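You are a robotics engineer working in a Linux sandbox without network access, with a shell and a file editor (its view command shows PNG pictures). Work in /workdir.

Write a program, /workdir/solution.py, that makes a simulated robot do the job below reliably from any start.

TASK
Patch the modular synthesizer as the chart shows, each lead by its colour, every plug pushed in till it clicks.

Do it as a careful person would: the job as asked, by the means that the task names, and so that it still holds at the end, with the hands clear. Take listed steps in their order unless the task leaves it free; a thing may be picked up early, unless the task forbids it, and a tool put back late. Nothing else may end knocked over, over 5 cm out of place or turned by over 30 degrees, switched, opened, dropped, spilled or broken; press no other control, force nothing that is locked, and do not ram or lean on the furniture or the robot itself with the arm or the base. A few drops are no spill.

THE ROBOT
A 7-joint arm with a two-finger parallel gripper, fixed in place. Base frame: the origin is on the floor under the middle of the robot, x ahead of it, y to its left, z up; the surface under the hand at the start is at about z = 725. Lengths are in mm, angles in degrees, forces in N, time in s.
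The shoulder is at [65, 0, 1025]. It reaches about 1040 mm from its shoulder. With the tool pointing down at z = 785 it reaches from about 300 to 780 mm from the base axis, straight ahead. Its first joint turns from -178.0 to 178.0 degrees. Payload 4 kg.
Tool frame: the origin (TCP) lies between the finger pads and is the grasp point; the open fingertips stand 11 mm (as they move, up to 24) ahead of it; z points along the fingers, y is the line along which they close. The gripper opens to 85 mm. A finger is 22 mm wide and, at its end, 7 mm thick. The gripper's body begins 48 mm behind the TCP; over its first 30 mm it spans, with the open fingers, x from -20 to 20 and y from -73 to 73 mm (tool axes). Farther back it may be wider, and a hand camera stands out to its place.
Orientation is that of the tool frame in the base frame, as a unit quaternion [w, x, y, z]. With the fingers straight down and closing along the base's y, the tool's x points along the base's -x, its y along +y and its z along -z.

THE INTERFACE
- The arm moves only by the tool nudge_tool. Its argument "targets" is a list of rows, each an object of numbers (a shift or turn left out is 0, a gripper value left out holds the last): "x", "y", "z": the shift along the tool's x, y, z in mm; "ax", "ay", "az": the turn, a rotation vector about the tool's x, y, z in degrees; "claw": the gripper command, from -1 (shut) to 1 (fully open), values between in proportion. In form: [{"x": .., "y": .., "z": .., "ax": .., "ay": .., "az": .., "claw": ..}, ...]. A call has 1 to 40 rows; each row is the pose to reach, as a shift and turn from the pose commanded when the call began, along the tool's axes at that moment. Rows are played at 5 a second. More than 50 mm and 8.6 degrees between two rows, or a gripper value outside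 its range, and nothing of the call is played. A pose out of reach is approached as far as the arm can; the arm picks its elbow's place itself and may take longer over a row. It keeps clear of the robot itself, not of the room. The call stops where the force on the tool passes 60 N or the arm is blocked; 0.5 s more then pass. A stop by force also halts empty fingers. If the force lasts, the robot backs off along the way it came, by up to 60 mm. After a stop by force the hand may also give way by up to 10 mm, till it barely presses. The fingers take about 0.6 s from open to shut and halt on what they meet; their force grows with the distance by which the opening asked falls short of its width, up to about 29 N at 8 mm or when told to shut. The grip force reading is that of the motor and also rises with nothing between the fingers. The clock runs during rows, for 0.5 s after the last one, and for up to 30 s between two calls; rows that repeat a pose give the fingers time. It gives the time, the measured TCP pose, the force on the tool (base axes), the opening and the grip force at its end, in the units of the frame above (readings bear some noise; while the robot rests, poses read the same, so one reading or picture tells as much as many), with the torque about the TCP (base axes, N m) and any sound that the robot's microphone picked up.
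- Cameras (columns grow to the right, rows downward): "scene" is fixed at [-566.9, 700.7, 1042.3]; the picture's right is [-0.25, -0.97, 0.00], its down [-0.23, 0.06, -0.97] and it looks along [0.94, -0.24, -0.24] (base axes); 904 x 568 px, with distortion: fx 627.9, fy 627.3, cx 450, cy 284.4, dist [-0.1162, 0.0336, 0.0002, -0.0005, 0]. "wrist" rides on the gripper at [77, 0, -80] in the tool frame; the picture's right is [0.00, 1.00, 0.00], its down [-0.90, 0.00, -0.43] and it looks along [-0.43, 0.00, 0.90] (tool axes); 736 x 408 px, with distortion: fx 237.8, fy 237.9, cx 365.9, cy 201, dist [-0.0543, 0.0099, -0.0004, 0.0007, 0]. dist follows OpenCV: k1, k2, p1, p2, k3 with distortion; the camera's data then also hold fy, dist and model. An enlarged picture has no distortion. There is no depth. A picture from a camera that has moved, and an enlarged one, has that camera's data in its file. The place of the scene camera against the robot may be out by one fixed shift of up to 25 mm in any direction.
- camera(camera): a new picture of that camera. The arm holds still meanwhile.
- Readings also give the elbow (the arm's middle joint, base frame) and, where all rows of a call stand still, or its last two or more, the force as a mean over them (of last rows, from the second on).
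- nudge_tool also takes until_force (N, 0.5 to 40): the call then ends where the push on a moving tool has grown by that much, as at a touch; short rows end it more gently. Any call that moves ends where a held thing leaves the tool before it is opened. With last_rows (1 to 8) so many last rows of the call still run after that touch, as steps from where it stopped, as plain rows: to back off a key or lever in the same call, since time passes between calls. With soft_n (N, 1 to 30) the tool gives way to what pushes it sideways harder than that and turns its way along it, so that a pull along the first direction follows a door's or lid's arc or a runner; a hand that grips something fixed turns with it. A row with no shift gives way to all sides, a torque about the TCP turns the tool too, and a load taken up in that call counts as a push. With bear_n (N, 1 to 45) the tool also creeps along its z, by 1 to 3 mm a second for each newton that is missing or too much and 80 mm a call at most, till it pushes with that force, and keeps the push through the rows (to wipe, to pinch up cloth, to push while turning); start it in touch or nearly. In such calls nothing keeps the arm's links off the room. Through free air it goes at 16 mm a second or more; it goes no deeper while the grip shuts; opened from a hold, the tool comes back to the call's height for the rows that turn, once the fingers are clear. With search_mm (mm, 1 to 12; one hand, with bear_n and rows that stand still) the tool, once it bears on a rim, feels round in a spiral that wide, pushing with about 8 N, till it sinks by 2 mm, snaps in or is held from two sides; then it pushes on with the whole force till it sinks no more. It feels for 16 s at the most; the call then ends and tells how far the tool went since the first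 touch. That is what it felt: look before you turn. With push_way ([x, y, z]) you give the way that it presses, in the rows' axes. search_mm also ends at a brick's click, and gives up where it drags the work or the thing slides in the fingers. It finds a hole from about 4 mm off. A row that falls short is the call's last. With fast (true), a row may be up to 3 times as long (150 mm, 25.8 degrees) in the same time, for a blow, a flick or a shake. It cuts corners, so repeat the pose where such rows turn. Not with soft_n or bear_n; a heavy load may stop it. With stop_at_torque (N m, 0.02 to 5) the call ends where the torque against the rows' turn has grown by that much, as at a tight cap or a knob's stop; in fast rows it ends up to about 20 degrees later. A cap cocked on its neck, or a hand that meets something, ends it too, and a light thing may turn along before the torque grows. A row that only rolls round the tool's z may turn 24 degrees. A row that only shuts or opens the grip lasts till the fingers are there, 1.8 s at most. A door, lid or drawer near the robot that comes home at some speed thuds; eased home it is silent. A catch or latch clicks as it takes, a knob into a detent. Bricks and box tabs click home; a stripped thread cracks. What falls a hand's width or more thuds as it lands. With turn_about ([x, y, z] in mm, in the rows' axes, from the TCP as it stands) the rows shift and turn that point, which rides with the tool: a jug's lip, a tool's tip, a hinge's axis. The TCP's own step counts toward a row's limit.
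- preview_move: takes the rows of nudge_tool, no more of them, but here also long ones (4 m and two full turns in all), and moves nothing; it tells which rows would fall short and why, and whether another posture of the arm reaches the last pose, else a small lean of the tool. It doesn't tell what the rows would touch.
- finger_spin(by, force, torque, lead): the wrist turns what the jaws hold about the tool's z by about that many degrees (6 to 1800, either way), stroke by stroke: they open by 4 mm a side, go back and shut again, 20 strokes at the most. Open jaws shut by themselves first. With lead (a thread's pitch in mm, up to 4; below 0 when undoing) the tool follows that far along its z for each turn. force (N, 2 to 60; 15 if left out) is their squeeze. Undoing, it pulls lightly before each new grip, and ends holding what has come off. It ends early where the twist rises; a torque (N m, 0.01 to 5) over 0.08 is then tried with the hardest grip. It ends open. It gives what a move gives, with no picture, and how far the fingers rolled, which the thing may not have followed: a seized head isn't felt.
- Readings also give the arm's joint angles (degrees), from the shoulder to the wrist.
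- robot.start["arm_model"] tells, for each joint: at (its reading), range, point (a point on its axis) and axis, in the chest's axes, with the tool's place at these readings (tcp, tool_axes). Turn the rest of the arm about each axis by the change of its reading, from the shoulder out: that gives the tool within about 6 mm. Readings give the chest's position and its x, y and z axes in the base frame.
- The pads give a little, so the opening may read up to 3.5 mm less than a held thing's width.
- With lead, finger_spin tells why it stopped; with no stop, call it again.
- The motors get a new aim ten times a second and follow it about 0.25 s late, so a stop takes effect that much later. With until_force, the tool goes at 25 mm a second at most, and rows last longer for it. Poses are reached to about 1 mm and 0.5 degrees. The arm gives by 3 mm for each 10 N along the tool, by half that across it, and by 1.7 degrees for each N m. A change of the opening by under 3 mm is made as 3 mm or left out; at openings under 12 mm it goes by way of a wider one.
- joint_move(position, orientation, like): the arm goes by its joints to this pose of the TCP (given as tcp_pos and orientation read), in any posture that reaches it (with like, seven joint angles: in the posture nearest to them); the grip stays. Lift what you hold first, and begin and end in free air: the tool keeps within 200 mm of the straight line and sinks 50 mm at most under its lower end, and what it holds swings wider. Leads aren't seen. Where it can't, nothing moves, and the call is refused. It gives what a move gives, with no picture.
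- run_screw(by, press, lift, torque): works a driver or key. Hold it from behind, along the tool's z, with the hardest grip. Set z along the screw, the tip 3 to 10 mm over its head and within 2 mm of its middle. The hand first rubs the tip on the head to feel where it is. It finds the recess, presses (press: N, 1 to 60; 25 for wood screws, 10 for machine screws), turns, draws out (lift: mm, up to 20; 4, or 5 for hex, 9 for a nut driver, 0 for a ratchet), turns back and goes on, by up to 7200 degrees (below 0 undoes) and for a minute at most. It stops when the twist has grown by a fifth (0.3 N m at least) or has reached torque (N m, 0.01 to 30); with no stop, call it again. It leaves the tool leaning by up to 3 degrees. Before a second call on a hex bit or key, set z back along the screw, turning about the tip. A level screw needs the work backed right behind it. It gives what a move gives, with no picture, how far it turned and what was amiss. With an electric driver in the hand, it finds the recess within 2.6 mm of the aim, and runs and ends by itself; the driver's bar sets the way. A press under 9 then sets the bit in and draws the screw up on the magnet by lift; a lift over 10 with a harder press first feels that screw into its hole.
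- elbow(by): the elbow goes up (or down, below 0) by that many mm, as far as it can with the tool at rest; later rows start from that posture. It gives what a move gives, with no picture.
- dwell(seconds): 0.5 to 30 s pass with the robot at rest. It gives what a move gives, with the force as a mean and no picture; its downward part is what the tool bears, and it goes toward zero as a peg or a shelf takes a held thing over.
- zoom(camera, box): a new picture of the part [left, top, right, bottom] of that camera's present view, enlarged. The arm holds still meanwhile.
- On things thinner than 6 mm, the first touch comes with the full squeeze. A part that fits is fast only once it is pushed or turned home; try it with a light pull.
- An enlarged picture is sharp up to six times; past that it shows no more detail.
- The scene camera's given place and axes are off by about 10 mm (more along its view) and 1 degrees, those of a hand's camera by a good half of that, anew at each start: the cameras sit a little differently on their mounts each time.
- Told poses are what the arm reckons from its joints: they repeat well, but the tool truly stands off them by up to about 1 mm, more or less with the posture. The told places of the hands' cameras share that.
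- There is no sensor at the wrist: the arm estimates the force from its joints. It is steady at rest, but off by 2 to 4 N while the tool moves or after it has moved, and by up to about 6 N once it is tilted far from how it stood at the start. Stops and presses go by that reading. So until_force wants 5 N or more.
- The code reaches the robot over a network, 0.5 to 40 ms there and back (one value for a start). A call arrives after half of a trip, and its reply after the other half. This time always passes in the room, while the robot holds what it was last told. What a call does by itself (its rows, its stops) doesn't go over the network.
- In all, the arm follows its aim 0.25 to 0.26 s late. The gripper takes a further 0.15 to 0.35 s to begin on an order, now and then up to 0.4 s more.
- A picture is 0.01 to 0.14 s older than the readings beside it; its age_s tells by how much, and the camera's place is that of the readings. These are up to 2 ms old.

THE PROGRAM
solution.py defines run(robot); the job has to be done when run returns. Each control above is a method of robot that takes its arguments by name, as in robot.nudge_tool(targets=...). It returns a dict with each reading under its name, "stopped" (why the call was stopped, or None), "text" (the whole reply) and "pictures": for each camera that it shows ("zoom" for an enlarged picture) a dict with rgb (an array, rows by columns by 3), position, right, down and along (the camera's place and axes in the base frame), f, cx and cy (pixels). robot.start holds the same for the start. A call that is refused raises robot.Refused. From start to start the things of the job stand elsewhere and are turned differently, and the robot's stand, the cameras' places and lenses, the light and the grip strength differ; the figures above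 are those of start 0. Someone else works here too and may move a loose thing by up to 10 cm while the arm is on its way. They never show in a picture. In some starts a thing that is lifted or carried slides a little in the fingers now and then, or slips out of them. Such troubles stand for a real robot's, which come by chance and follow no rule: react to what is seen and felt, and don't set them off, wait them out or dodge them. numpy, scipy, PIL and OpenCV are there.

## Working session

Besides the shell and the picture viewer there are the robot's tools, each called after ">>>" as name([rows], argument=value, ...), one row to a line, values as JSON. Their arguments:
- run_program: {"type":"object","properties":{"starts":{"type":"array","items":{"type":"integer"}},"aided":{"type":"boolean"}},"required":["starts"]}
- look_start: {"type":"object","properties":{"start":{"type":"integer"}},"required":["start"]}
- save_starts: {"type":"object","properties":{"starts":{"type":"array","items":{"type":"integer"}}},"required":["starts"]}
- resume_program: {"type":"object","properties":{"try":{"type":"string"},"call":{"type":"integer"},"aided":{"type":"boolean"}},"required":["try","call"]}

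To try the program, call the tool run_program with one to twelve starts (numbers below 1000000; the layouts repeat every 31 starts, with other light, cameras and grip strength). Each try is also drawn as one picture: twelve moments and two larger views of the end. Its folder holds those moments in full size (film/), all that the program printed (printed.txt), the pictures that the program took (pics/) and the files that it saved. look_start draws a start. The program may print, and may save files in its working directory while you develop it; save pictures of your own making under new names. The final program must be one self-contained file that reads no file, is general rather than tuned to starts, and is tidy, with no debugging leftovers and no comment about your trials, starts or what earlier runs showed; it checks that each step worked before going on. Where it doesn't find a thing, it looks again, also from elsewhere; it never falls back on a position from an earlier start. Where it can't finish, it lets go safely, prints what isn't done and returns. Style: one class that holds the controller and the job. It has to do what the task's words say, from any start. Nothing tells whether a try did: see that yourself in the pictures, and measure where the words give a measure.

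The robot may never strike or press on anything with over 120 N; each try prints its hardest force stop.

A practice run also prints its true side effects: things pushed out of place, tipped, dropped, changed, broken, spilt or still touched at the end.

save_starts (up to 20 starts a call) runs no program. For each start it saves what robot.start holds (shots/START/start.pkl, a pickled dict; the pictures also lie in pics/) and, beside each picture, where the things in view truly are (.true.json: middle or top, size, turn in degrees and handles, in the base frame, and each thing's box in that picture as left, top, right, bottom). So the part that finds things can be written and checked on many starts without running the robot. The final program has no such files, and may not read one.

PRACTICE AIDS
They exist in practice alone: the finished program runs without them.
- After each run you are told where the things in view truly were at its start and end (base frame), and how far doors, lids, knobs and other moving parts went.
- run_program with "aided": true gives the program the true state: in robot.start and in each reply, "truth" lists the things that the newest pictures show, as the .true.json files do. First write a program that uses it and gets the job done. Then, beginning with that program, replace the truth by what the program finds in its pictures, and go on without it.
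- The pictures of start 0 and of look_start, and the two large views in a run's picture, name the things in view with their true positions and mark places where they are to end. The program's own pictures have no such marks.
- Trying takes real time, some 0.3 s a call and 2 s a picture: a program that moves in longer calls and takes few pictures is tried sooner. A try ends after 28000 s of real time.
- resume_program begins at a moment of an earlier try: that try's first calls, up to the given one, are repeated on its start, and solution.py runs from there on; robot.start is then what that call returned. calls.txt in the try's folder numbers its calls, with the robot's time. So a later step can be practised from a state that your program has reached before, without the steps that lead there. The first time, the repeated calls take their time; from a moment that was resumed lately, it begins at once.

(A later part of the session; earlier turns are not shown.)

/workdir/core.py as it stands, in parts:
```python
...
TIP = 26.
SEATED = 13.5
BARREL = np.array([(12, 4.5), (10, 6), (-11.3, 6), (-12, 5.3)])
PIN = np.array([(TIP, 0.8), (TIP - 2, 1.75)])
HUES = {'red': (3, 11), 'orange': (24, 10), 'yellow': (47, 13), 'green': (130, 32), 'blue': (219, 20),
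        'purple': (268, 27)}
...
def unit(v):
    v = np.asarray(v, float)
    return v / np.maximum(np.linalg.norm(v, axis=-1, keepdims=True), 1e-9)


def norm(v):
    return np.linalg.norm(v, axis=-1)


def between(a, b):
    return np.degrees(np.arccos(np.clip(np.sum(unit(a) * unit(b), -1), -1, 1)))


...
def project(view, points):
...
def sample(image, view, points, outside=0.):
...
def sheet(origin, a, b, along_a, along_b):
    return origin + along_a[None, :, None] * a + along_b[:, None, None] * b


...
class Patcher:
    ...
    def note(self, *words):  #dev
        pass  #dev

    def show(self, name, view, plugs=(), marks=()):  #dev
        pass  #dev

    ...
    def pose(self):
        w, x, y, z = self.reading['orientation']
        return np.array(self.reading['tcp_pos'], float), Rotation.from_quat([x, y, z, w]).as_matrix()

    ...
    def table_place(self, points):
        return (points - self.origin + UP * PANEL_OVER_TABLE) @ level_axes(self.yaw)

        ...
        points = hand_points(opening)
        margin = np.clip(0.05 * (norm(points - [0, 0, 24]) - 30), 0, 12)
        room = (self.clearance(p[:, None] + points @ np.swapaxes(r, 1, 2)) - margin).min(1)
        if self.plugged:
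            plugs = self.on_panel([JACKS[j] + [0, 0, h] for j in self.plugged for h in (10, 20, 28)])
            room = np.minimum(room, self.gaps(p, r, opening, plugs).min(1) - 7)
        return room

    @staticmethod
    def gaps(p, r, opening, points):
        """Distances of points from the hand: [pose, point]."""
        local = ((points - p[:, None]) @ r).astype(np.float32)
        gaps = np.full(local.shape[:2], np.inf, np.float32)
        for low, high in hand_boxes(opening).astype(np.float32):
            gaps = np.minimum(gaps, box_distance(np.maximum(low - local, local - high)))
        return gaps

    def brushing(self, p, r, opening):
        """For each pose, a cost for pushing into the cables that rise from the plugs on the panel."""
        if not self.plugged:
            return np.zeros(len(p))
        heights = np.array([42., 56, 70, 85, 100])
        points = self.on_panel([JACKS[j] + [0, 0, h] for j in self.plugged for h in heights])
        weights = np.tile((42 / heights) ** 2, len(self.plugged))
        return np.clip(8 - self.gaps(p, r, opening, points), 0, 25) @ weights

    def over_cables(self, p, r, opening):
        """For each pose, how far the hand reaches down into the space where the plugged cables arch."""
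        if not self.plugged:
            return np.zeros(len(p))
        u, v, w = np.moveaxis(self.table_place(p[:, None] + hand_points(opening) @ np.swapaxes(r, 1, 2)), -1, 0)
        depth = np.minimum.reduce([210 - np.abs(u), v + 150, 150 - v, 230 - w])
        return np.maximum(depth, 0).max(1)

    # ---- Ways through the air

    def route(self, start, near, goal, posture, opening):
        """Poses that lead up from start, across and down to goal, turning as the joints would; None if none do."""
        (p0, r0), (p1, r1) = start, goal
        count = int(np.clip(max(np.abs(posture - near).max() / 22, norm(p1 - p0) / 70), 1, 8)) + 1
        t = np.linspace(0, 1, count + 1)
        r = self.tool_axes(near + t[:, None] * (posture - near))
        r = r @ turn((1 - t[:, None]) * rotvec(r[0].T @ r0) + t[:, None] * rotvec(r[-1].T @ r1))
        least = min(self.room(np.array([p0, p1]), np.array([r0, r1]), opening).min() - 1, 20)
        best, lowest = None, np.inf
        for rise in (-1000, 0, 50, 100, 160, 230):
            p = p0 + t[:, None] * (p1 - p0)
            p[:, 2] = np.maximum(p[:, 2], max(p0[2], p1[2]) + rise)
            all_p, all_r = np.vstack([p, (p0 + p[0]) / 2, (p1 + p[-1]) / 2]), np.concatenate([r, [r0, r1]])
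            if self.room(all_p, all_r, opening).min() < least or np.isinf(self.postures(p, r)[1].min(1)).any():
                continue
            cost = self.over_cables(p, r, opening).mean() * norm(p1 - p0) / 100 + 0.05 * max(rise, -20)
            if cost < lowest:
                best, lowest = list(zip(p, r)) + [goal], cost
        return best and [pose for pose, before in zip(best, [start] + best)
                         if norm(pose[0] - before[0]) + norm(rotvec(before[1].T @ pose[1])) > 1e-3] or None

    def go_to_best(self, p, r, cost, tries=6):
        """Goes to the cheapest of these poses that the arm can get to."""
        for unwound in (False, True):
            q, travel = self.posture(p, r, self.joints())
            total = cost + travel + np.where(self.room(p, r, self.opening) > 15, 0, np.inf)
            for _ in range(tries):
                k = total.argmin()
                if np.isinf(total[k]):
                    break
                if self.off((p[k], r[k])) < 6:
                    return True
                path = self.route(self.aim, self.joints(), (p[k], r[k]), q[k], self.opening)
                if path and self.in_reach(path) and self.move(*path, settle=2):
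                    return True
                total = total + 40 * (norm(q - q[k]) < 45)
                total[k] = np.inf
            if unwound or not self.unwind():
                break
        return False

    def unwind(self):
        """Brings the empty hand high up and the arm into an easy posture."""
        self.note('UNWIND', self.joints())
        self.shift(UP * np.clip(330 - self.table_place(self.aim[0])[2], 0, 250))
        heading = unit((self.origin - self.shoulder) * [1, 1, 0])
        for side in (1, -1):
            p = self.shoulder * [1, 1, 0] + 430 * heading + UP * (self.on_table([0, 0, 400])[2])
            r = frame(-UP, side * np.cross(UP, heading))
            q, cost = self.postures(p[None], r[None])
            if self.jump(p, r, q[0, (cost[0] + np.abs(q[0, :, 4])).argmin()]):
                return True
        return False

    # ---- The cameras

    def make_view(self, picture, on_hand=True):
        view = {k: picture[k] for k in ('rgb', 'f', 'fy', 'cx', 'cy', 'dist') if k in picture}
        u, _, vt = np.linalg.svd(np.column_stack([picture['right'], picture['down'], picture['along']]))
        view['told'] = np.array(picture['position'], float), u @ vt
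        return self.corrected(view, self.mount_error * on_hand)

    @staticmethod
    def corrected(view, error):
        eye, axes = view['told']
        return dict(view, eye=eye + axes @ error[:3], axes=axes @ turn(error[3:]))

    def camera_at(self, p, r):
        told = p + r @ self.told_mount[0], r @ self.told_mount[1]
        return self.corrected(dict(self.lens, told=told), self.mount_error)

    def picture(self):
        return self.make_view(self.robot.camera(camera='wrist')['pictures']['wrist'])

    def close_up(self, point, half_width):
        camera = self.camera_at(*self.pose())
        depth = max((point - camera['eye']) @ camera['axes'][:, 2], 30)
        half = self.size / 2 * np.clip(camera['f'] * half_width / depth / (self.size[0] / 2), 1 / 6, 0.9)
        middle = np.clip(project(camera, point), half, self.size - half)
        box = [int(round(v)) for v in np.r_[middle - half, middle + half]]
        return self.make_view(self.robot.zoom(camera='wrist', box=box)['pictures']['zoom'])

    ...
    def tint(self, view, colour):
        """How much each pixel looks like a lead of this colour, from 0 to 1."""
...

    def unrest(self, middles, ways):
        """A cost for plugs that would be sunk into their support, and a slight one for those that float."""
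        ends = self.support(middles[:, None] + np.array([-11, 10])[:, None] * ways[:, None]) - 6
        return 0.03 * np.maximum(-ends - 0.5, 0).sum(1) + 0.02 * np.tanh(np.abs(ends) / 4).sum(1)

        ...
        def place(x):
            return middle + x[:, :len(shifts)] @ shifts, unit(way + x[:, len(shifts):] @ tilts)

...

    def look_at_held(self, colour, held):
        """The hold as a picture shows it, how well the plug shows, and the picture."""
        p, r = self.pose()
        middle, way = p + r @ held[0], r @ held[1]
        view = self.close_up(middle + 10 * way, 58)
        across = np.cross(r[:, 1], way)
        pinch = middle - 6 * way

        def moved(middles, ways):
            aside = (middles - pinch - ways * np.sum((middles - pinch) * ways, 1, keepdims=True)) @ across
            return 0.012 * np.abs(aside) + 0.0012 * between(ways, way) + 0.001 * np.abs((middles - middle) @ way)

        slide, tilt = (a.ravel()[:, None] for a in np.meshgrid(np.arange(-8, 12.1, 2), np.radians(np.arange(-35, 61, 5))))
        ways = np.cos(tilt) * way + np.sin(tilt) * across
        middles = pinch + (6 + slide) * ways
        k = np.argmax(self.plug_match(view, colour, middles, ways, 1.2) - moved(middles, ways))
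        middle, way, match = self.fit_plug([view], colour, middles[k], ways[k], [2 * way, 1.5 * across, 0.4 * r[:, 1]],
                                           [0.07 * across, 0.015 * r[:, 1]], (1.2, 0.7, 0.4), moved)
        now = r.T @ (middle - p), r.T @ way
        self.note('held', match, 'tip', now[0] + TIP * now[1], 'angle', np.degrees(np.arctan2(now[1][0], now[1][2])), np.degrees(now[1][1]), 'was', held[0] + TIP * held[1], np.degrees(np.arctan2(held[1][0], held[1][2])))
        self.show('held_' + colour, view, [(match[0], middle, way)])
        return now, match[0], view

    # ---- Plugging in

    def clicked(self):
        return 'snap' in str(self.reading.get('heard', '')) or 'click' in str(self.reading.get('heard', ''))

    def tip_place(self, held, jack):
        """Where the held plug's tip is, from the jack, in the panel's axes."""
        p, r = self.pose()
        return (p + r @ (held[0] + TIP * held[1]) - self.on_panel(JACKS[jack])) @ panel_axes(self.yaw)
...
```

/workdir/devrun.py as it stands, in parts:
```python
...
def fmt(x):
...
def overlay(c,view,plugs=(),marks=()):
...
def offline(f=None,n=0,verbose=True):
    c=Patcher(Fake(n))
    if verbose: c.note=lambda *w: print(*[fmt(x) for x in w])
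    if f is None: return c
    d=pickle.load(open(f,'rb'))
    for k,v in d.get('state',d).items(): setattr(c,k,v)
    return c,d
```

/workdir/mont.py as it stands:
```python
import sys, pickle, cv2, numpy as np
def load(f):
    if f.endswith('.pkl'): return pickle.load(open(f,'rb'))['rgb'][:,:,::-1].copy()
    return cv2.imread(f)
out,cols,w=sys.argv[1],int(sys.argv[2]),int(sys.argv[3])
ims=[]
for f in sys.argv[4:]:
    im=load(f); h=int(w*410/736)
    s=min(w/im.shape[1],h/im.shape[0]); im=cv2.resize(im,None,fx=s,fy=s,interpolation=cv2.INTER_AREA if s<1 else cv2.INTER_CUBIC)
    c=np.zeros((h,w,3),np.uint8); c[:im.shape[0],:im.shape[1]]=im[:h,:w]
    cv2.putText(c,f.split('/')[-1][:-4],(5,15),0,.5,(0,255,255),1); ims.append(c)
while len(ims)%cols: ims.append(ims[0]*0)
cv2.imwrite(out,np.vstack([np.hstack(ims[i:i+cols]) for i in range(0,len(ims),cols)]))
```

View /workdir/v/a.png

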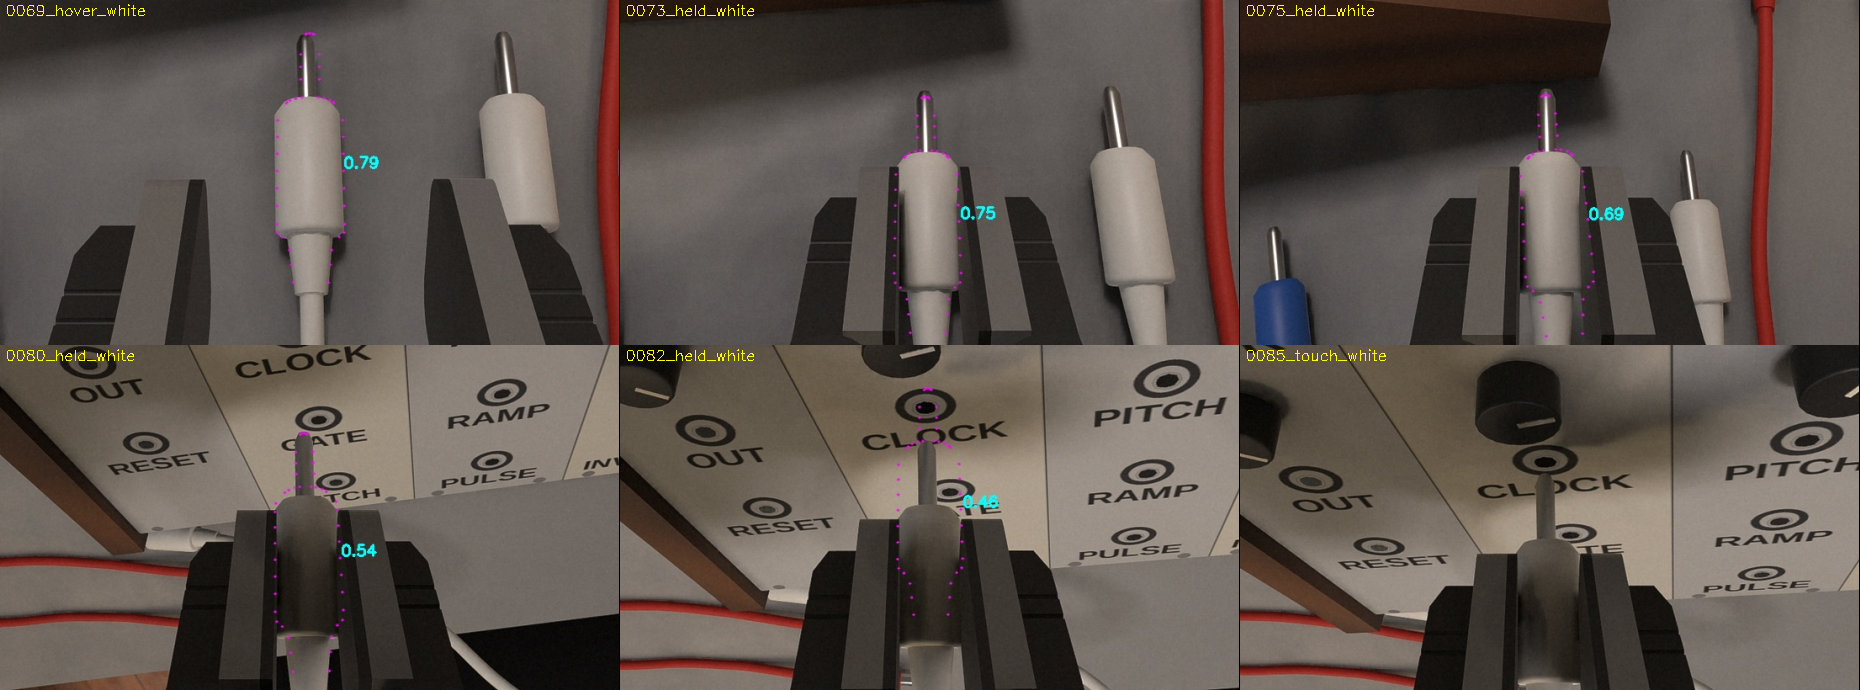

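```bash
cd /workdir; awk '$1>=592 && $1<=622' runs/011_start19/log.txt | cut -c1-150; awk '$1>=662 && $1<=676' runs/011_start19/log.txt | cut -c1-150; echo;  awk '$1>=916 && $1<=931' runs/011_start12/log.txt | cut -c1-150; awk '$1>=565 && $1<=574' runs/011_start12/log.txt | cut -c1-150; cd runs; python ../mont.py /workdir/v/a.png 3 620 011_start19/d/060[68]_held*.jpg 011_start19/d/0611_touch*.jpg 011_start19/d/0664_held*.jpg 011_start19/d/0667_touch*.jpg 011_start12/d/0921_touch*.jpg $(ls 011_start19/d/06[2-8]*scene*.jpg | head -2) $(ls 011_start12/d/*scene*.jpg | tail -1)
```

```text
592 plan 46.94 35 [-54 52 0 124 83 -45 15] (4 0) 170.00 5.86 [-37 47 -0 92 55 44 30]
595 hover [0.86 0.89 0.89] [-213.3 -91.2 7.7] [-0.95 0.26 -0.19]
597 at grasp True [0.62 0.26 -0.81] [2.2 2.7 -2.2]
598 shut 12.00 27.60
599 held [0.73] tip [9.3 -0.3 47.4] angle 31.46 -0.51 was [9.8 -0.2 46.8] 34.64
601 held [0.68] tip [9.1 -1.0 47.3] angle 31.08 -1.33 was [9.3 -0.3 47.4] 31.46
602 carry 180.00 13.64 [-91 62 -55 123 11 3 94]
606 held [0.79] tip [14.4 -0.5 43.3] angle 43.21 -0.69 was [9.1 -1.0 47.3] 31.08
608 held [0.84] tip [10.2 -0.3 47.3] angle 33.01 -0.60 was [14.4 -0.5 43.3] 43.21
608 ring True [-0.38 0.07 0.00] tip [6.4 0.7 9.4]
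609 above [0.4 0.7 3.1] [-1.24 0.77 -0.60]
610    move ended stopped in row 8: the force on the tool changed by as much as was asked; the commanded pose now lies on the row's line, as far along
610 touch [-0.1 0.3 -4.1] [-1.3 0.2 1.9] None
612 push [-0.1 0.2 -4.5] [-1.1 -1.8 5.2] None
613 push [-0.1 0.3 -7.2] [-1.5 -0.5 4.8] None
614 push [0.0 0.2 -7.7] [-2.8 -1.5 7.6] None
615 push [0.0 0.2 -8.2] [-2.6 -2.0 9.1] None
616 push [0.4 0.7 -8.5] [-3.8 -4.0 12.0] None
617 push [0.5 0.7 -8.9] [-3.9 -4.4 15.4] None
618 push [1.0 0.9 -9.9] [-3.6 -5.9 18.6] None
619 push [1.2 0.8 -11.4] [-2.7 -6.3 18.7] None
620 push [1.2 0.6 -13.5] [-2.0 -5.4 17.9] None
621 push [0.9 0.5 -15.9] [-3.0 -5.2 17.9] None
622 push [1.3 0.7 -17.8] [-3.6 -5.4 19.5] None
622 FAILED red (4 0) [-52 49 -23 98 82 51 19]
662 held [0.77] tip [6.6 -0.1 46.1] angle 29.05 -0.63 was [7.4 -0.5 45.9] 30.44
664 held [0.79] tip [7.3 0.1 46.2] angle 30.14 -0.62 was [6.6 -0.1 46.1] 29.05
664 ring True [0.13 0.46 -0.00] tip [0.0 1.0 6.5]
665 above [-0.11 0.32 1.00] [0.1 -0.8 1.7]
666 touch [0.1 0.9 -8.0] [-0.9 -1.7 5.3] None
668 push [0.1 0.9 -8.1] [-0.8 -2.6 8.3] None
669 push [0.2 0.7 -8.6] [-1.1 -2.4 11.4] None
670 push [0.2 0.7 -8.8] [-0.7 -3.4 14.0] None
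671 push [0.2 1.1 -9.2] [-1.9 -4.4 17.8] None
672 push [0.2 1.4 -10.8] [-2.3 -4.2 18.1] None
673 push [0.1 1.9 -12.2] [-2.1 -3.8 19.0] None
674 push [0.1 2.1 -14.1] [-2.5 -3.7 19.5] None
675 push [0.1 2.5 -15.8] [-1.6 -4.2 19.3] None
676 push [0.3 2.6 -16.9] [-0.6 -3.9 20.4] None
676 FAILED red (4 0) [-61 64 -23 45 23 85 5]

916 held [0.76] tip [12.2 1.3 48.5] angle 35.48 1.66 was [12.4 1.0 47.8] 36.33
918 held [0.76] tip [14.2 1.1 46.5] angle 41.57 1.34 was [12.2 1.3 48.5] 35.48
918 ring True [0.10 0.54 0.00] tip [0.2 2.8 9.1]
919 above [0.9 1.4 3.7] [1.9 0.8 1.9]
920 touch [0.4 0.7 -7.3] [1.9 1.6 5.7] None
922 push [0.5 0.7 -7.5] [1.2 0.4 9.9] None
923 push [0.5 0.7 -7.6] [1.3 0.4 11.6] None
924 push [0.7 0.8 -7.6] [0.8 -0.2 14.9] None
925 push [0.6 1.1 -7.7] [0.6 -0.1 18.6] None
926 push [0.7 1.3 -7.8] [0.7 -0.9 22.8] None
927 push [0.8 1.6 -9.9] [0.9 0.3 23.4] None
928 push [0.9 1.8 -11.4] [-1.1 -0.4 22.0] None
929 push [0.7 1.8 -12.4] [-2.0 -0.8 22.9] None
930 push [0.8 2.2 -14.0] [0.2 -3.3 24.2] None
931 push [1.0 1.6 -18.0] [0.7 -3.3 21.6] None
931 FAILED orange (5 0) [-60 68 -17 38 16 98 1]
565 held [0.74] tip [9.2 0.1 44.8] angle 36.39 -0.11 was [7.8 0.1 46.4] 32.31
565 ring True [0.47 -0.18 -0.00] tip [1.4 1.4 9.7]
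566 above [0.3 -0.0 3.2] [-1.1 0.8 2.2]
567 touch [0.9 0.1 -7.3] [-0.2 -0.2 5.8] None
569 push [0.8 -0.0 -7.4] [-0.1 -1.4 10.1] None
570 push [0.8 -0.1 -8.3] [0.8 -1.6 13.8] None
571 push [0.5 0.2 -8.5] [1.2 -3.5 15.2] None
572 push [0.5 0.2 -9.4] [2.6 -3.2 18.4] None
573 push [0.5 0.0 -9.8] [1.3 -4.4 21.3] None
574 push [-0.0 -0.7 -14.6] [1.6 -3.1 14.7] snap
574 INSERTED red (2 1) [-45 51 22 83 -46 69 -8]
```

View /workdir/v/a.png

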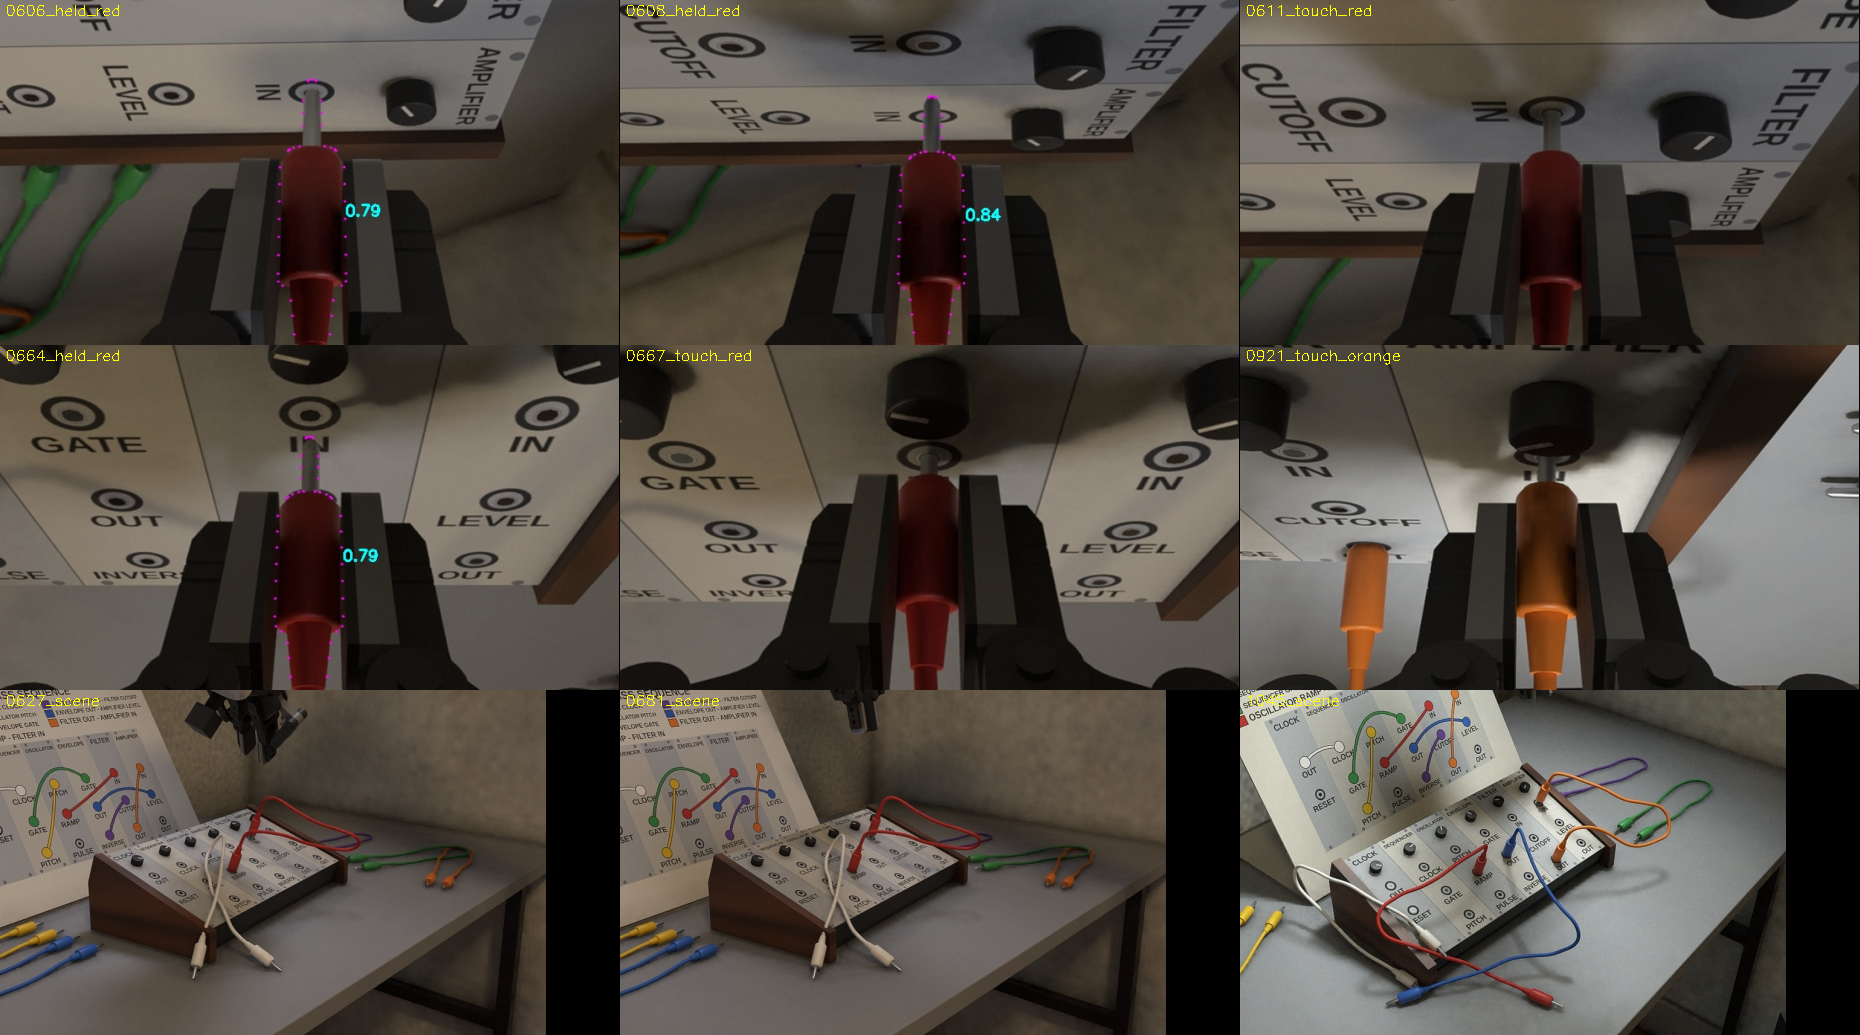

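```bash
cd /workdir; for s in 2 12 19; do grep -B4 "INSERTED" runs/011_start$s/log.txt | grep -v '^--' | cut -c1-100 | awk '{$1="";printf "%s |",$0} /INSERTED/{print ""}'; done; python - <<'E'
import re,collections
for s in (2,19):
    L=[l.split() for l in open(f'/workdir/runs/011_start{s}/calls.txt')]
    t=0;D=collections.defaultdict(list)
    for l in L:
        try: tt=float(l[1])
        except: continue
        D[l[3]].append(tt-t); t=tt
    print({k:(len(v),round(sum(v))) for k,v in D.items()})
E
grep -h -E "UNWIND|jump" runs/011_*/log.txt | head; grep -h "move ended" runs/011_*/log.txt | cut -c1-330 | grep -v "as was asked" | head
```

```text
 push [-1.0 -0.3 -9.3] [-1.2 -4.0 12.6] None | push [-1.1 -0.2 -9.7] [-0.6 -4.1 16.8] None | push [-1.1 -0.3 -10.1] [-1.1 -4.0 19.1] None | push [-1.4 -0.2 -14.4] [-1.6 -4.4 16.6] snap | INSERTED red (4 0) [-30 45 22 114 -61 69 12] |
 push [-1.2 -0.6 -9.2] [-2.7 -3.5 14.5] None | push [-1.2 -0.4 -9.8] [-3.5 -2.7 19.9] None | push [-1.2 -0.3 -10.1] [-2.5 -3.4 23.6] None | push [-1.4 -0.9 -14.2] [-4.2 -3.6 19.0] snap | INSERTED blue (5 1) [-27 50 23 97 -40 77 16] |
 push [1.8 -1.3 -8.8] [1.6 -3.3 8.6] None | push [1.7 -1.1 -9.3] [1.5 -2.9 11.3] None | push [1.9 -1.1 -10.1] [0.4 -3.0 14.5] None | push [1.3 -0.6 -14.2] [3.8 -3.2 8.2] snap | INSERTED blue (3 1) [44 48 37 105 2 55 29] |
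 push [0.5 0.2 -8.5] [1.2 -3.5 15.2] None | push [0.5 0.2 -9.4] [2.6 -3.2 18.4] None | push [0.5 0.0 -9.8] [1.3 -4.4 21.3] None | push [-0.0 -0.7 -14.6] [1.6 -3.1 14.7] snap | INSERTED red (2 1) [-45 51 22 83 -46 69 -8] |
 push [-0.1 -0.0 -9.1] [-1.9 -3.5 10.6] None | push [-0.0 0.0 -9.5] [-1.6 -3.3 12.7] None | push [-0.3 0.3 -10.3] [-0.5 -5.3 15.4] None | push [-0.4 0.0 -14.3] [0.9 -2.2 10.9] snap | INSERTED blue (3 1) [-91 72 -66 75 32 70 -58] |
 push [1.4 1.4 -8.6] [0.7 3.2 9.4] None | push [1.5 1.6 -9.6] [0.8 3.3 13.7] None | push [1.7 1.5 -10.0] [-0.3 3.8 16.0] None | push [1.4 1.4 -14.0] [3.3 3.2 11.6] snap | INSERTED orange (4 2) [14 63 43 127 104 20 -33] |
 push [-0.7 0.2 -8.8] [-3.2 -2.8 10.5] None | push [-0.7 0.4 -9.8] [-2.9 -2.9 13.6] None | push [-0.7 0.5 -10.2] [-2.7 -2.1 16.3] None | push [-0.5 0.4 -14.5] [-2.6 -1.6 10.3] snap | INSERTED red (2 1) [-86 61 -43 77 5 58 -46] |
{'nudge_tool': (301, 710), 'preview_move': (121, 34), 'camera': (38, 1), 'zoom': (238, 38), 'joint_move': (1, 17)}
{'nudge_tool': (394, 1046), 'preview_move': (208, 59), 'camera': (79, 0), 'zoom': (446, 63), 'joint_move': (2, 28)}
26 UNWIND [-79 54 -62 63 35 87 98]
226 UNWIND [-20 49 75 79 -38 78 -48]
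323 UNWIND [-71 32 17 84 3 65 -85]
538 UNWIND [-162 -55 -98 99 126 -84 -155]
937 UNWIND [-56 68 1 16 1 118 7]
13 UNWIND [-38 25 0 93 12 51 -129]
1115 UNWIND [87 -64 89 56 -96 -90 176]
253 UNWIND [-81 -78 -39 128 133 -107 -166]
935    move ended None 35.17 [0.90 -1.00 -0.30] [-56 68 1 16 1 118 7]
938    move ended None 115.62 [1.20 0.60 0.20] [-55 66 9 17 -6 117 9]
1113    move ended None 95.52 [0.10 0.50 0.50] [87 -64 89 56 -96 -90 176]
1116    move ended None 32.94 [1.40 0.80 -0.70] [88 -67 80 55 -88 -96 176]
```

```bash
cd /workdir; cat > t.py <<'E'
from devrun import *
import glob
fs=['runs/011_start2/d/0069_hover_white.pkl']+sorted(glob.glob('runs/011_start12/d/*hover_red.pkl'))[:1]+sorted(glob.glob('runs/011_start12/d/*hover_orange.pkl'))[:1]+sorted(glob.glob('runs/011_start12/d/*confirm_blue.pkl'))[:1]
rows=[]
for f in fs:
    c,d=offline(f); v=d['view']; _,m,w=d['plugs'][0]
    ray=unit(m-v['eye']); side=unit(np.cross(w,ray)); print(f,fmt(c.table_place(m)),fmt(w),between(w,ray))
    g=sheet(m,w,side,np.arange(-28,30,.04),np.arange(-8,8,.04)); im=sample(v['rgb'],v,g)[:,:,::-1].copy()
    im=np.uint8(np.clip(im*(200/np.percentile(im,99)),0,255))
    for t in range(-26,30,2): x=int((t+28)/.04); cv2.line(im,(x,0),(x,12),(0,255,255),1); cv2.putText(im,str(t),(x-8,26),0,.4,(0,255,255))
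    rows.append(im[:260])
cv2.imwrite('v/a.png',np.vstack(rows))
E
python t.py
```

```text
runs/011_start2/d/0069_hover_white.pkl [-210.9 -46.1 6.6] [-0.11 -0.99 0.01] 75.5597989676593
runs/011_start12/d/0552_hover_red.pkl [-144.0 -142.3 5.9] [-0.48 -0.87 -0.01] 65.00395513707599
runs/011_start12/d/0796_hover_orange.pkl [121.0 -148.2 5.7] [0.20 0.98 -0.01] 76.85309707389796
runs/011_start12/d/0672_confirm_blue.pkl [-276.6 22.0 5.8] [-0.39 -0.92 -0.03] 74.77269551856058
```

View /workdir/v/a.png

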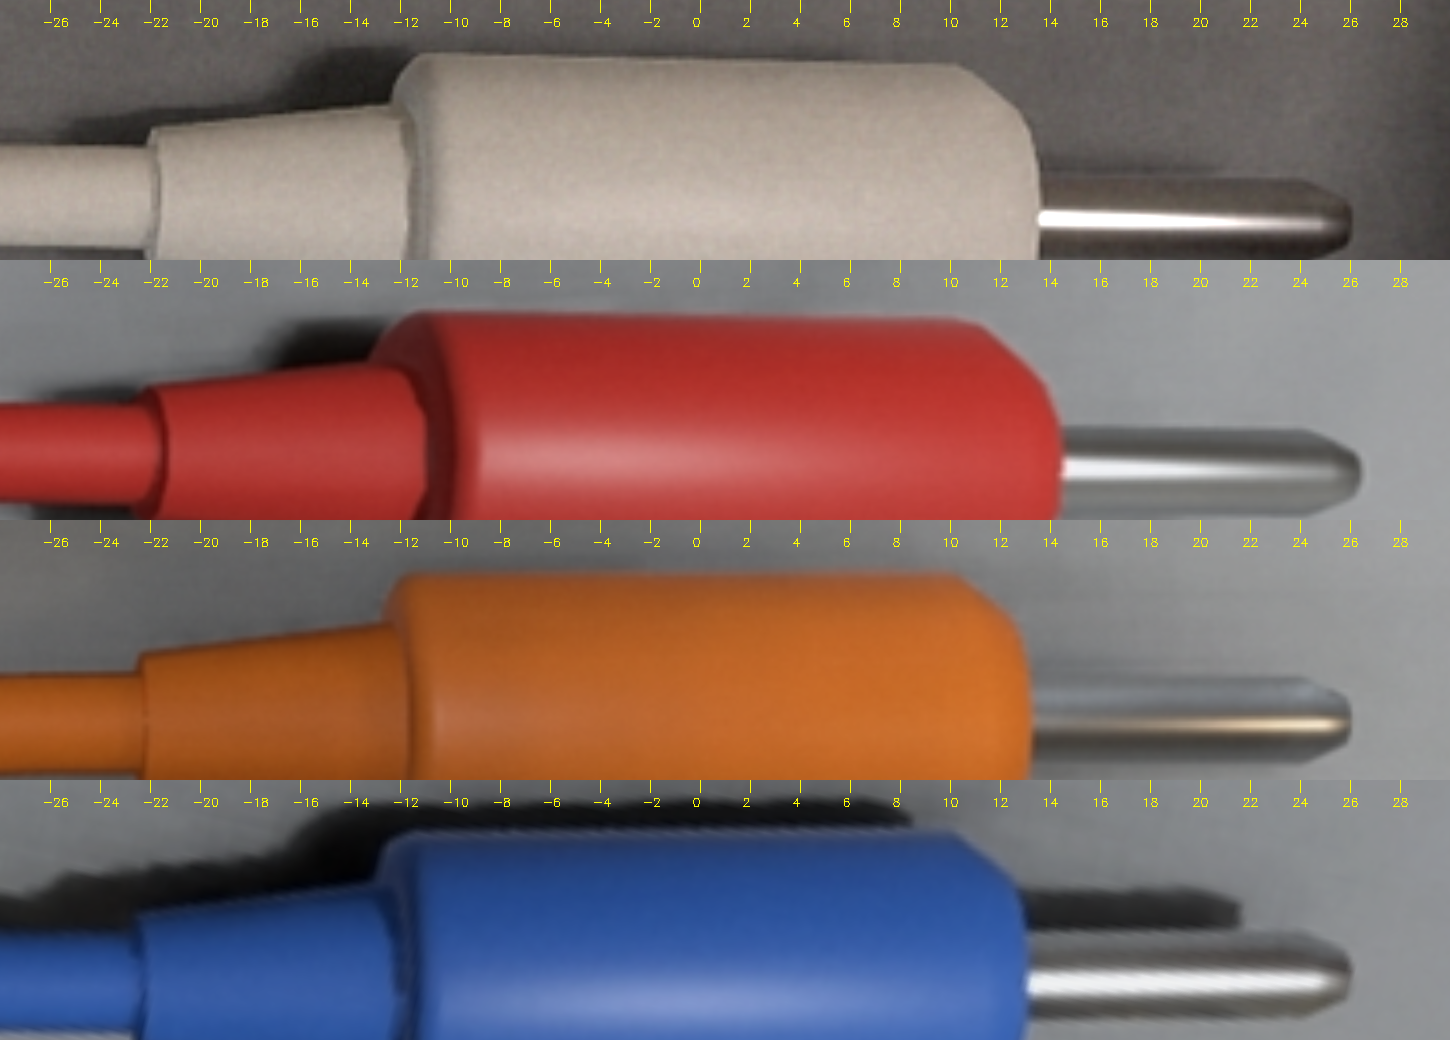

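```bash
cd /workdir && python - <<'E'
s=open('core.py').read()
s=s.replace("BARREL = np.array([(12, 4.5), (10, 6), (-11.3, 6), (-12, 5.3)])","BARREL = np.array([(12, 4.5), (10, 6), (-11, 6), (-12, 5.2)])")
a=s.index('    @staticmethod\n    def outline'); b=s.index('    def unrest')
s=s[:a]+'''    @staticmethod
    def outline(middles, ways, eye):
        """Points on the edges of plugs seen from eye, their outward normals, and the part that each lies on."""
        ray = unit(middles - eye)
        side = unit(np.cross(ways, ray))
        ahead, across = np.cross(ray, side), np.cross(ways, side)
        cos, sin = np.sum(ways * ray, 1)[:, None], np.sum(ways * ahead, 1)[:, None]
        t, r, part = np.array([(t, s * r, part) for t, r, part in FLANKS for s in (1, -1)]).T
        points = [t[:, None] * ways[:, None] + r[:, None] * side[:, None]]
        normals, parts = [np.sign(r)[:, None] * side[:, None]], [part]
        for rims, angles, part in CURVES:
            a, b = np.cos(np.radians(angles)), np.sin(np.radians(angles))
            flat = np.maximum(np.hypot(b, a * cos), 1e-6)
            outermost = np.argmax((a * sin)[..., None] * rims[:, 0] + flat[..., None] * rims[:, 1], -1)
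            t, r = np.moveaxis(rims[outermost], -1, 0)
            points.append(t[..., None] * ways[:, None] + (r * b / flat)[..., None] * side[:, None]
                          + (r * a * np.sum(across * ahead, 1)[:, None] / flat)[..., None] * across[:, None])
            normals.append(a[:, None] * ahead[:, None] + b[:, None] * side[:, None])
            parts.append(np.full(len(angles), part))
        for t, r, angles in STEPS:
            a, b = np.cos(np.radians(angles))[:, None], np.sin(np.radians(angles))[:, None]
            points.append(t * ways[:, None] + r * (b * side[:, None] + a * across[:, None]))
            normals.append(unit(a * ahead[:, None] + b * (cos * side)[:, None]))
            parts.append(np.full(len(angles), INNER))
        return middles[:, None] + np.concatenate(points, 1), np.concatenate(normals, 1), np.concatenate(parts)

    def edge_match(self, view, middles, ways, gap):
        """For each point of the plugs' outlines, how clear an edge runs along there, up to 1."""
        if ('edges', gap) not in view:
            width = max(0.8, 0.6 * gap * view['f'] / norm(middles.mean(0) - view['eye']))
            rgb = cv2.GaussianBlur(view['rgb'].astype(np.float32), (0, 0), width)
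            slope = (cv2.Sobel(rgb, -1, 1, 0) + 1j * cv2.Sobel(rgb, -1, 0, 1)) * 0.3 * width
            field = (slope ** 2).mean(2) / (rgb.mean(2) + 25) ** 2
            field /= np.abs(field) + 0.12 ** 2
            view['edges', gap] = np.dstack([field.real, field.imag]).astype(np.float32)
        points, normals, parts = self.outline(middles, ways, view['eye'])
        out = (project(view, points + 0.5 * normals) - project(view, points)) @ [1, 1j] + 1e-9
        return ((sample(view['edges', gap], view, points) @ [1, 1j]) * np.abs(out) ** 2 / out ** 2).real, parts

    def colour_match(self, view, colour, middles, ways, gap):
        """How well the colour fills the plugs' outlines and ends at them."""
        if (colour, gap) not in view:
            scale = view['f'] / norm(middles.mean(0) - view['eye'])
            view[colour, gap] = cv2.GaussianBlur(self.tint(view, colour), (0, 0), max(0.5, 0.7 * gap * scale))
        points, normals, parts = self.outline(middles, ways, view['eye'])
        body = np.isin(parts, (SIDE, FRONT, REAR))
        points, normals = points[:, body], normals[:, body]
        step = sample(view[colour, gap], view, points - gap * normals) - sample(view[colour, gap], view, points + gap * normals)
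        inner = middles[:, None] + np.array([7, 2, -3, -8, -16, -21])[:, None] * ways[:, None]
        return 0.8 * step.mean(1) / 0.85 + 0.2 * sample(view[colour, gap], view, inner).mean(1)

    def plug_match(self, view, colour, middles, ways, gap):
        """How well plugs at these places show in a picture; gap is the width over which edges are judged."""
        edges, parts = self.edge_match(view, middles, ways, gap)
        shape = edges @ PART_WEIGHTS[parts.astype(int)] / PART_WEIGHTS[parts.astype(int)].sum()
        if colour is None:
            return shape
        share = 0.3 if colour == 'white' else 0.55
        return (1 - share) * shape + share * self.colour_match(view, colour, middles, ways, gap)

    def trace_plug(self, view, middle, way, shifts, tilts, reaches=(1.2, 0.8, 0.5, 0.5)):
        """Draws a plug's outline onto the nearest edges; the rows of shifts and tilts are the doubts in its place.

        Gives the middle, the way, and the share of the outline that then lies on edges.
        """
        if 'smooth' not in view:
            view['smooth'] = cv2.GaussianBlur(view['rgb'].astype(np.float32), (0, 0), 1.)
        moves = np.zeros((len(shifts) + len(tilts), 2, 3))
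        moves[:len(shifts), 0], moves[len(shifts):, 1] = shifts, tilts
        x = np.zeros(len(moves))
        pixel = norm(middle - view['eye']) / view['f']
        for reach in reaches:
            places = np.tensordot(x + np.vstack([0 * x, 0.02 * np.eye(len(x))]), moves, 1) + [middle, way]
            points, normals, parts = self.outline(places[:, 0], unit(places[:, 1]), view['eye'])
            ticks = np.arange(-reach - 1.5 * pixel, reach + 1.6 * pixel, pixel / 2)
            along = np.cross(normals[0], unit(middle - view['eye']))
            grid = (points[0][:, None, None] + ticks[:, None, None] * normals[0][:, None, None]
                    + np.array([-0.3, 0, 0.3])[:, None] * along[:, None, None])
            profile = sample(view['smooth'], view, grid).mean(2)
            slope = norm(profile[:, 2:] - profile[:, :-2]) / (profile.mean((1, 2))[:, None] + 25)
            peak = (slope[:, 1:-1] >= slope[:, 2:]) & (slope[:, 1:-1] >= slope[:, :-2])
            k = np.argmax(peak * np.sqrt(slope[:, 1:-1]) * np.exp(-0.5 * (ticks[2:-2] / reach) ** 2), 1)
            a, b, c = (slope[np.arange(len(k)), k + i] for i in range(3))
            offset = ticks[k + 2] + pixel / 4 * np.clip((a - c) / (a - 2 * b + c - 1e-9), -1, 1)
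            clear = peak.any(1) * b ** 2 / (b ** 2 + 0.035 ** 2)
            pixels = project(view, points)
            out = (project(view, points[0] + 0.1 * normals[0]) - pixels[0]) * 10
            jacobian = np.sum((pixels[1:] - pixels[0]) * out, -1).T / 0.02 / np.sum(out * out, -1)[:, None]
            doubt = np.where(parts == INNER, 0.5, 0.05 + 0.4 * pixel + 0.12 * (reach - 0.5))
            step = 0 * x
            for _ in range(5):
                weight = clear / (doubt ** 2 + (offset - jacobian @ step) ** 2) / 2
                step = np.linalg.solve((jacobian.T * weight) @ jacobian + np.eye(len(x)), jacobian.T @ (weight * offset) - x)
            x += step
        on_edge = clear * np.exp(-0.5 * ((offset - jacobian @ step) / (1.5 * doubt)) ** 2)
        middle, way = np.tensordot(x, moves, 1) + [middle, way]
        return middle, unit(way), np.average(on_edge, weights=PART_WEIGHTS[parts.astype(int)])

'''+s[b:]
s=s.replace('''HUES = {''','''SIDE, FRONT, REAR, METAL, POINT, INNER = range(6)
PART_WEIGHTS = np.array([0.7, 1., 1., 1., 1.4, 0.8])
FLANKS = ([(t, 6, SIDE) for t in (-9.5, -6, -2.5, 1, 3.5, 6, 8.5)] + [(t, 1.75, METAL) for t in (17, 19.5, 22)]
          + [(t, 4 + 0.12 * (t + 12), REAR) for t in (-15.5, -18, -20.5)])
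CURVES = ((BARREL, (-50, -35, -20, -10, 10, 20, 35, 50), FRONT), (BARREL, (120, 138, -120, -138), REAR),
          (PIN, (-60, -30, 0, 30, 60), POINT))
STEPS = (-11.5, 5.7, (-45, -22, 0, 22, 45)), (-22, 2.8, (-30, 0, 30))
HUES = {''')
a=s.index('    def look_at_held'); b=s.index('    # ---- Plugging in')
s=s[:a]+'''    def fit_held(self, view, colour, middle, way, y):
        """Where a picture shows the plug that was last at this place between the pads, which close along y."""
        across, pinch = np.cross(y, way), middle - 6 * way
        slide, tilt = (a.reshape(-1, 1) for a in np.meshgrid(np.arange(-9, 12.1, 0.75), np.radians(np.arange(-36, 55, 3))))
        ways = np.cos(tilt) * way + np.sin(tilt) * across
        middles = pinch + (6 + slide) * ways
        score = self.plug_match(view, None if colour == 'white' else colour, middles, ways, 0.8)
        score -= 0.04 * np.sqrt(np.abs(slide[:, 0]) / 3 + np.abs(tilt[:, 0]) / 0.15)
        fits = []
        for _ in range(3):
            k = score.argmax()
            aside = np.cross(y, ways[k])
            fit = self.trace_plug(view, middles[k], ways[k], [2 * ways[k], 0.8 * aside, 0.6 * y], [0.08 * aside, 0.02 * y])
            fits.append((fit[2] + score[k], fit))
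            score[norm(middles + TIP * ways - middles[k] - TIP * ways[k]) < 3] = -np.inf
        return max(fits, key=lambda fit: fit[0])[1]

    def look_at_held(self, colour, held):
        """The hold as a picture shows it, how well the plug shows, and the picture."""
        p, r = self.pose()
        view = self.close_up(p + r @ (held[0] + 3 * held[1]), 58)
        middle, way, match = self.fit_held(view, colour, p + r @ held[0], r @ held[1], r[:, 1])
        now = r.T @ (middle - p), r.T @ way
        self.note('held', match, 'tip', now[0] + TIP * now[1], 'angle', np.degrees(np.arctan2(now[1][0], now[1][2])), np.degrees(now[1][1]), 'was', held[0] + TIP * held[1], np.degrees(np.arctan2(held[1][0], held[1][2])))
        self.show('held_' + colour, view, [(match, middle, way)])
        return now, match, view

'''+s[b:]
open('core.py','w').write(s)
E
cat > th.py <<'E'
from devrun import *
import glob,re
ims=[]
for run in sys.argv[1:]:
    new=False; out=''
    for l in open(run+'/log.txt'):
        if ' shut ' in l: new=True
        m=re.match(r'(\d+) held.* was \[(.*?)\] (\S+)',l)
        if not m: continue
        f=glob.glob(run+'/d/%04d_held*.pkl'%int(m.group(1)))[0]; col=f.split('_')[-1][:-4]
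        if new:
            a=np.radians(float(m.group(3))); w=np.array([np.sin(a),0,np.cos(a)]); tip=np.array(m.group(2).split(),float); held=(tip-TIP*w,w); new=False
            out+='\n%s %s %s %.0f:'%(m.group(1),col,fmt(tip[::2]),np.degrees(a))
        c,d=offline(f); p,r=d['pose']; v=d['view']
        mid,way,sc=c.fit_held(v,col,p+r@held[0],r@held[1],r[:,1]); held=r.T@(mid-p),r.T@way
        out+=' %s %.0f (%.2f)'%(fmt((held[0]+TIP*held[1])[::2]),np.degrees(np.arctan2(held[1][0],held[1][2])),sc)
        cv2.imwrite('v/h_%s_%s.jpg'%(run[-2:],m.group(1)),overlay(c,v,[(sc,mid,way)]))
    print(out)
E
time python th.py runs/011_start2 runs/011_start12 runs/011_start19
```

```text
73 white [12.6 44.9] 40: [12.0 45.8] 38 (0.68) [11.7 45.5] 39 (0.66) [11.9 45.7] 39 (0.68) [11.9 45.7] 39 (0.60)
266 red [15.5 43.8] 45: [15.7 43.6] 46 (0.69) [15.8 43.6] 46 (0.71) [16.1 43.4] 47 (0.65) [15.9 43.6] 46 (0.72) [16.4 43.2] 47 (0.66) [16.2 43.0] 47 (0.39) [15.6 43.5] 46 (0.13)
311 red [16.0 43.5] 44: [15.2 44.8] 43 (0.63) [15.5 44.9] 44 (0.71)
336 red [16.5 43.8] 44: [15.9 45.0] 44 (0.61) [16.5 44.7] 46 (0.73)
361 red [14.1 45.1] 40: [13.8 45.9] 40 (0.67) [13.8 45.8] 40 (0.67) [14.0 45.8] 40 (0.62) [13.9 45.6] 40 (0.67) [14.3 45.4] 40 (0.68) [14.1 45.7] 40 (0.72)
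452 blue [15.7 43.0] 45: [21.2 36.5] 61 (0.38) [21.1 36.4] 60 (0.41) [8.5 49.8] 27 (0.48) [15.3 43.7] 44 (0.71) [15.3 43.3] 44 (0.74) [15.4 44.2] 44 (0.67) [15.5 44.0] 45 (0.68) [15.4 44.0] 45 (0.67) [15.5 44.2] 45 (0.72) [15.4 43.7] 46 (0.64)
515 blue [16.9 45.0] 45: [18.7 46.1] 45 (0.65) [18.3 46.1] 44 (0.61) [18.0 47.0] 46 (0.73) [17.9 46.9] 47 (0.75)

96 white [16.0 43.4] 45: [15.4 43.6] 45 (0.63) [16.5 43.0] 49 (0.71) [16.1 43.8] 50 (0.63) [16.1 44.1] 50 (0.60)
556 red [7.6 46.0] 30: [7.6 45.8] 31 (0.67) [7.4 45.9] 30 (0.74) [8.1 46.0] 33 (0.70) [7.8 46.1] 33 (0.74)
679 blue [13.3 44.6] 40: [12.9 45.3] 40 (0.67) [13.1 45.6] 40 (0.72) [13.3 45.7] 40 (0.67) [13.4 45.6] 40 (0.72)
800 orange [15.3 43.7] 45: [14.7 43.8] 44 (0.48) [15.0 43.6] 46 (0.64) [14.8 44.1] 45 (0.68) [14.7 44.9] 45 (0.70)
909 orange [10.0 45.7] 35: [12.9 47.5] 38 (0.64) [12.5 47.9] 38 (0.72) [12.6 48.2] 37 (0.73) [12.4 48.5] 38 (0.77)
1020 orange [7.5 46.6] 30: [7.7 46.8] 31 (0.59) [6.5 47.0] 30 (0.76) [6.8 47.2] 31 (0.71) [6.5 47.7] 30 (0.73)

90 white [7.5 46.0] 30: [7.7 45.6] 31 (0.42) [6.8 46.3] 29 (0.68) [7.8 46.1] 31 (0.65) [6.8 47.1] 29 (0.41)
559 red [10.3 45.7] 35: [10.6 45.6] 35 (0.80) [10.3 45.9] 34 (0.80) [11.2 45.9] 36 (0.66) [11.0 45.9] 35 (0.74)
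599 red [9.8 46.8] 35: [9.3 47.6] 32 (0.63) [9.5 47.4] 34 (0.66) [12.4 45.5] 42 (0.67) [9.8 48.2] 36 (0.72)
656 red [7.0 45.3] 30: [7.3 46.3] 32 (0.63) [7.0 46.8] 33 (0.70) [7.6 46.2] 36 (0.77) [5.7 49.6] 30 (0.60)
697 red [7.0 45.6] 30: [6.8 46.0] 30 (0.56) [6.2 46.2] 29 (0.72) [6.4 46.5] 29 (0.77) [6.3 46.4] 29 (0.74)
real	0m8.185s
user	0m7.757s
sys	0m0.601s
```

```bash
cd /workdir && python mont.py v/a.png 3 620 v/h_t2_452.jpg v/h_t2_454.jpg v/h_t2_282.jpg v/h_t2_287.jpg v/h_19_606.jpg v/h_19_664.jpg v/h_19_98.jpg v/h_19_662.jpg v/h_t2_515.jpg
```

```text
(no output)
```

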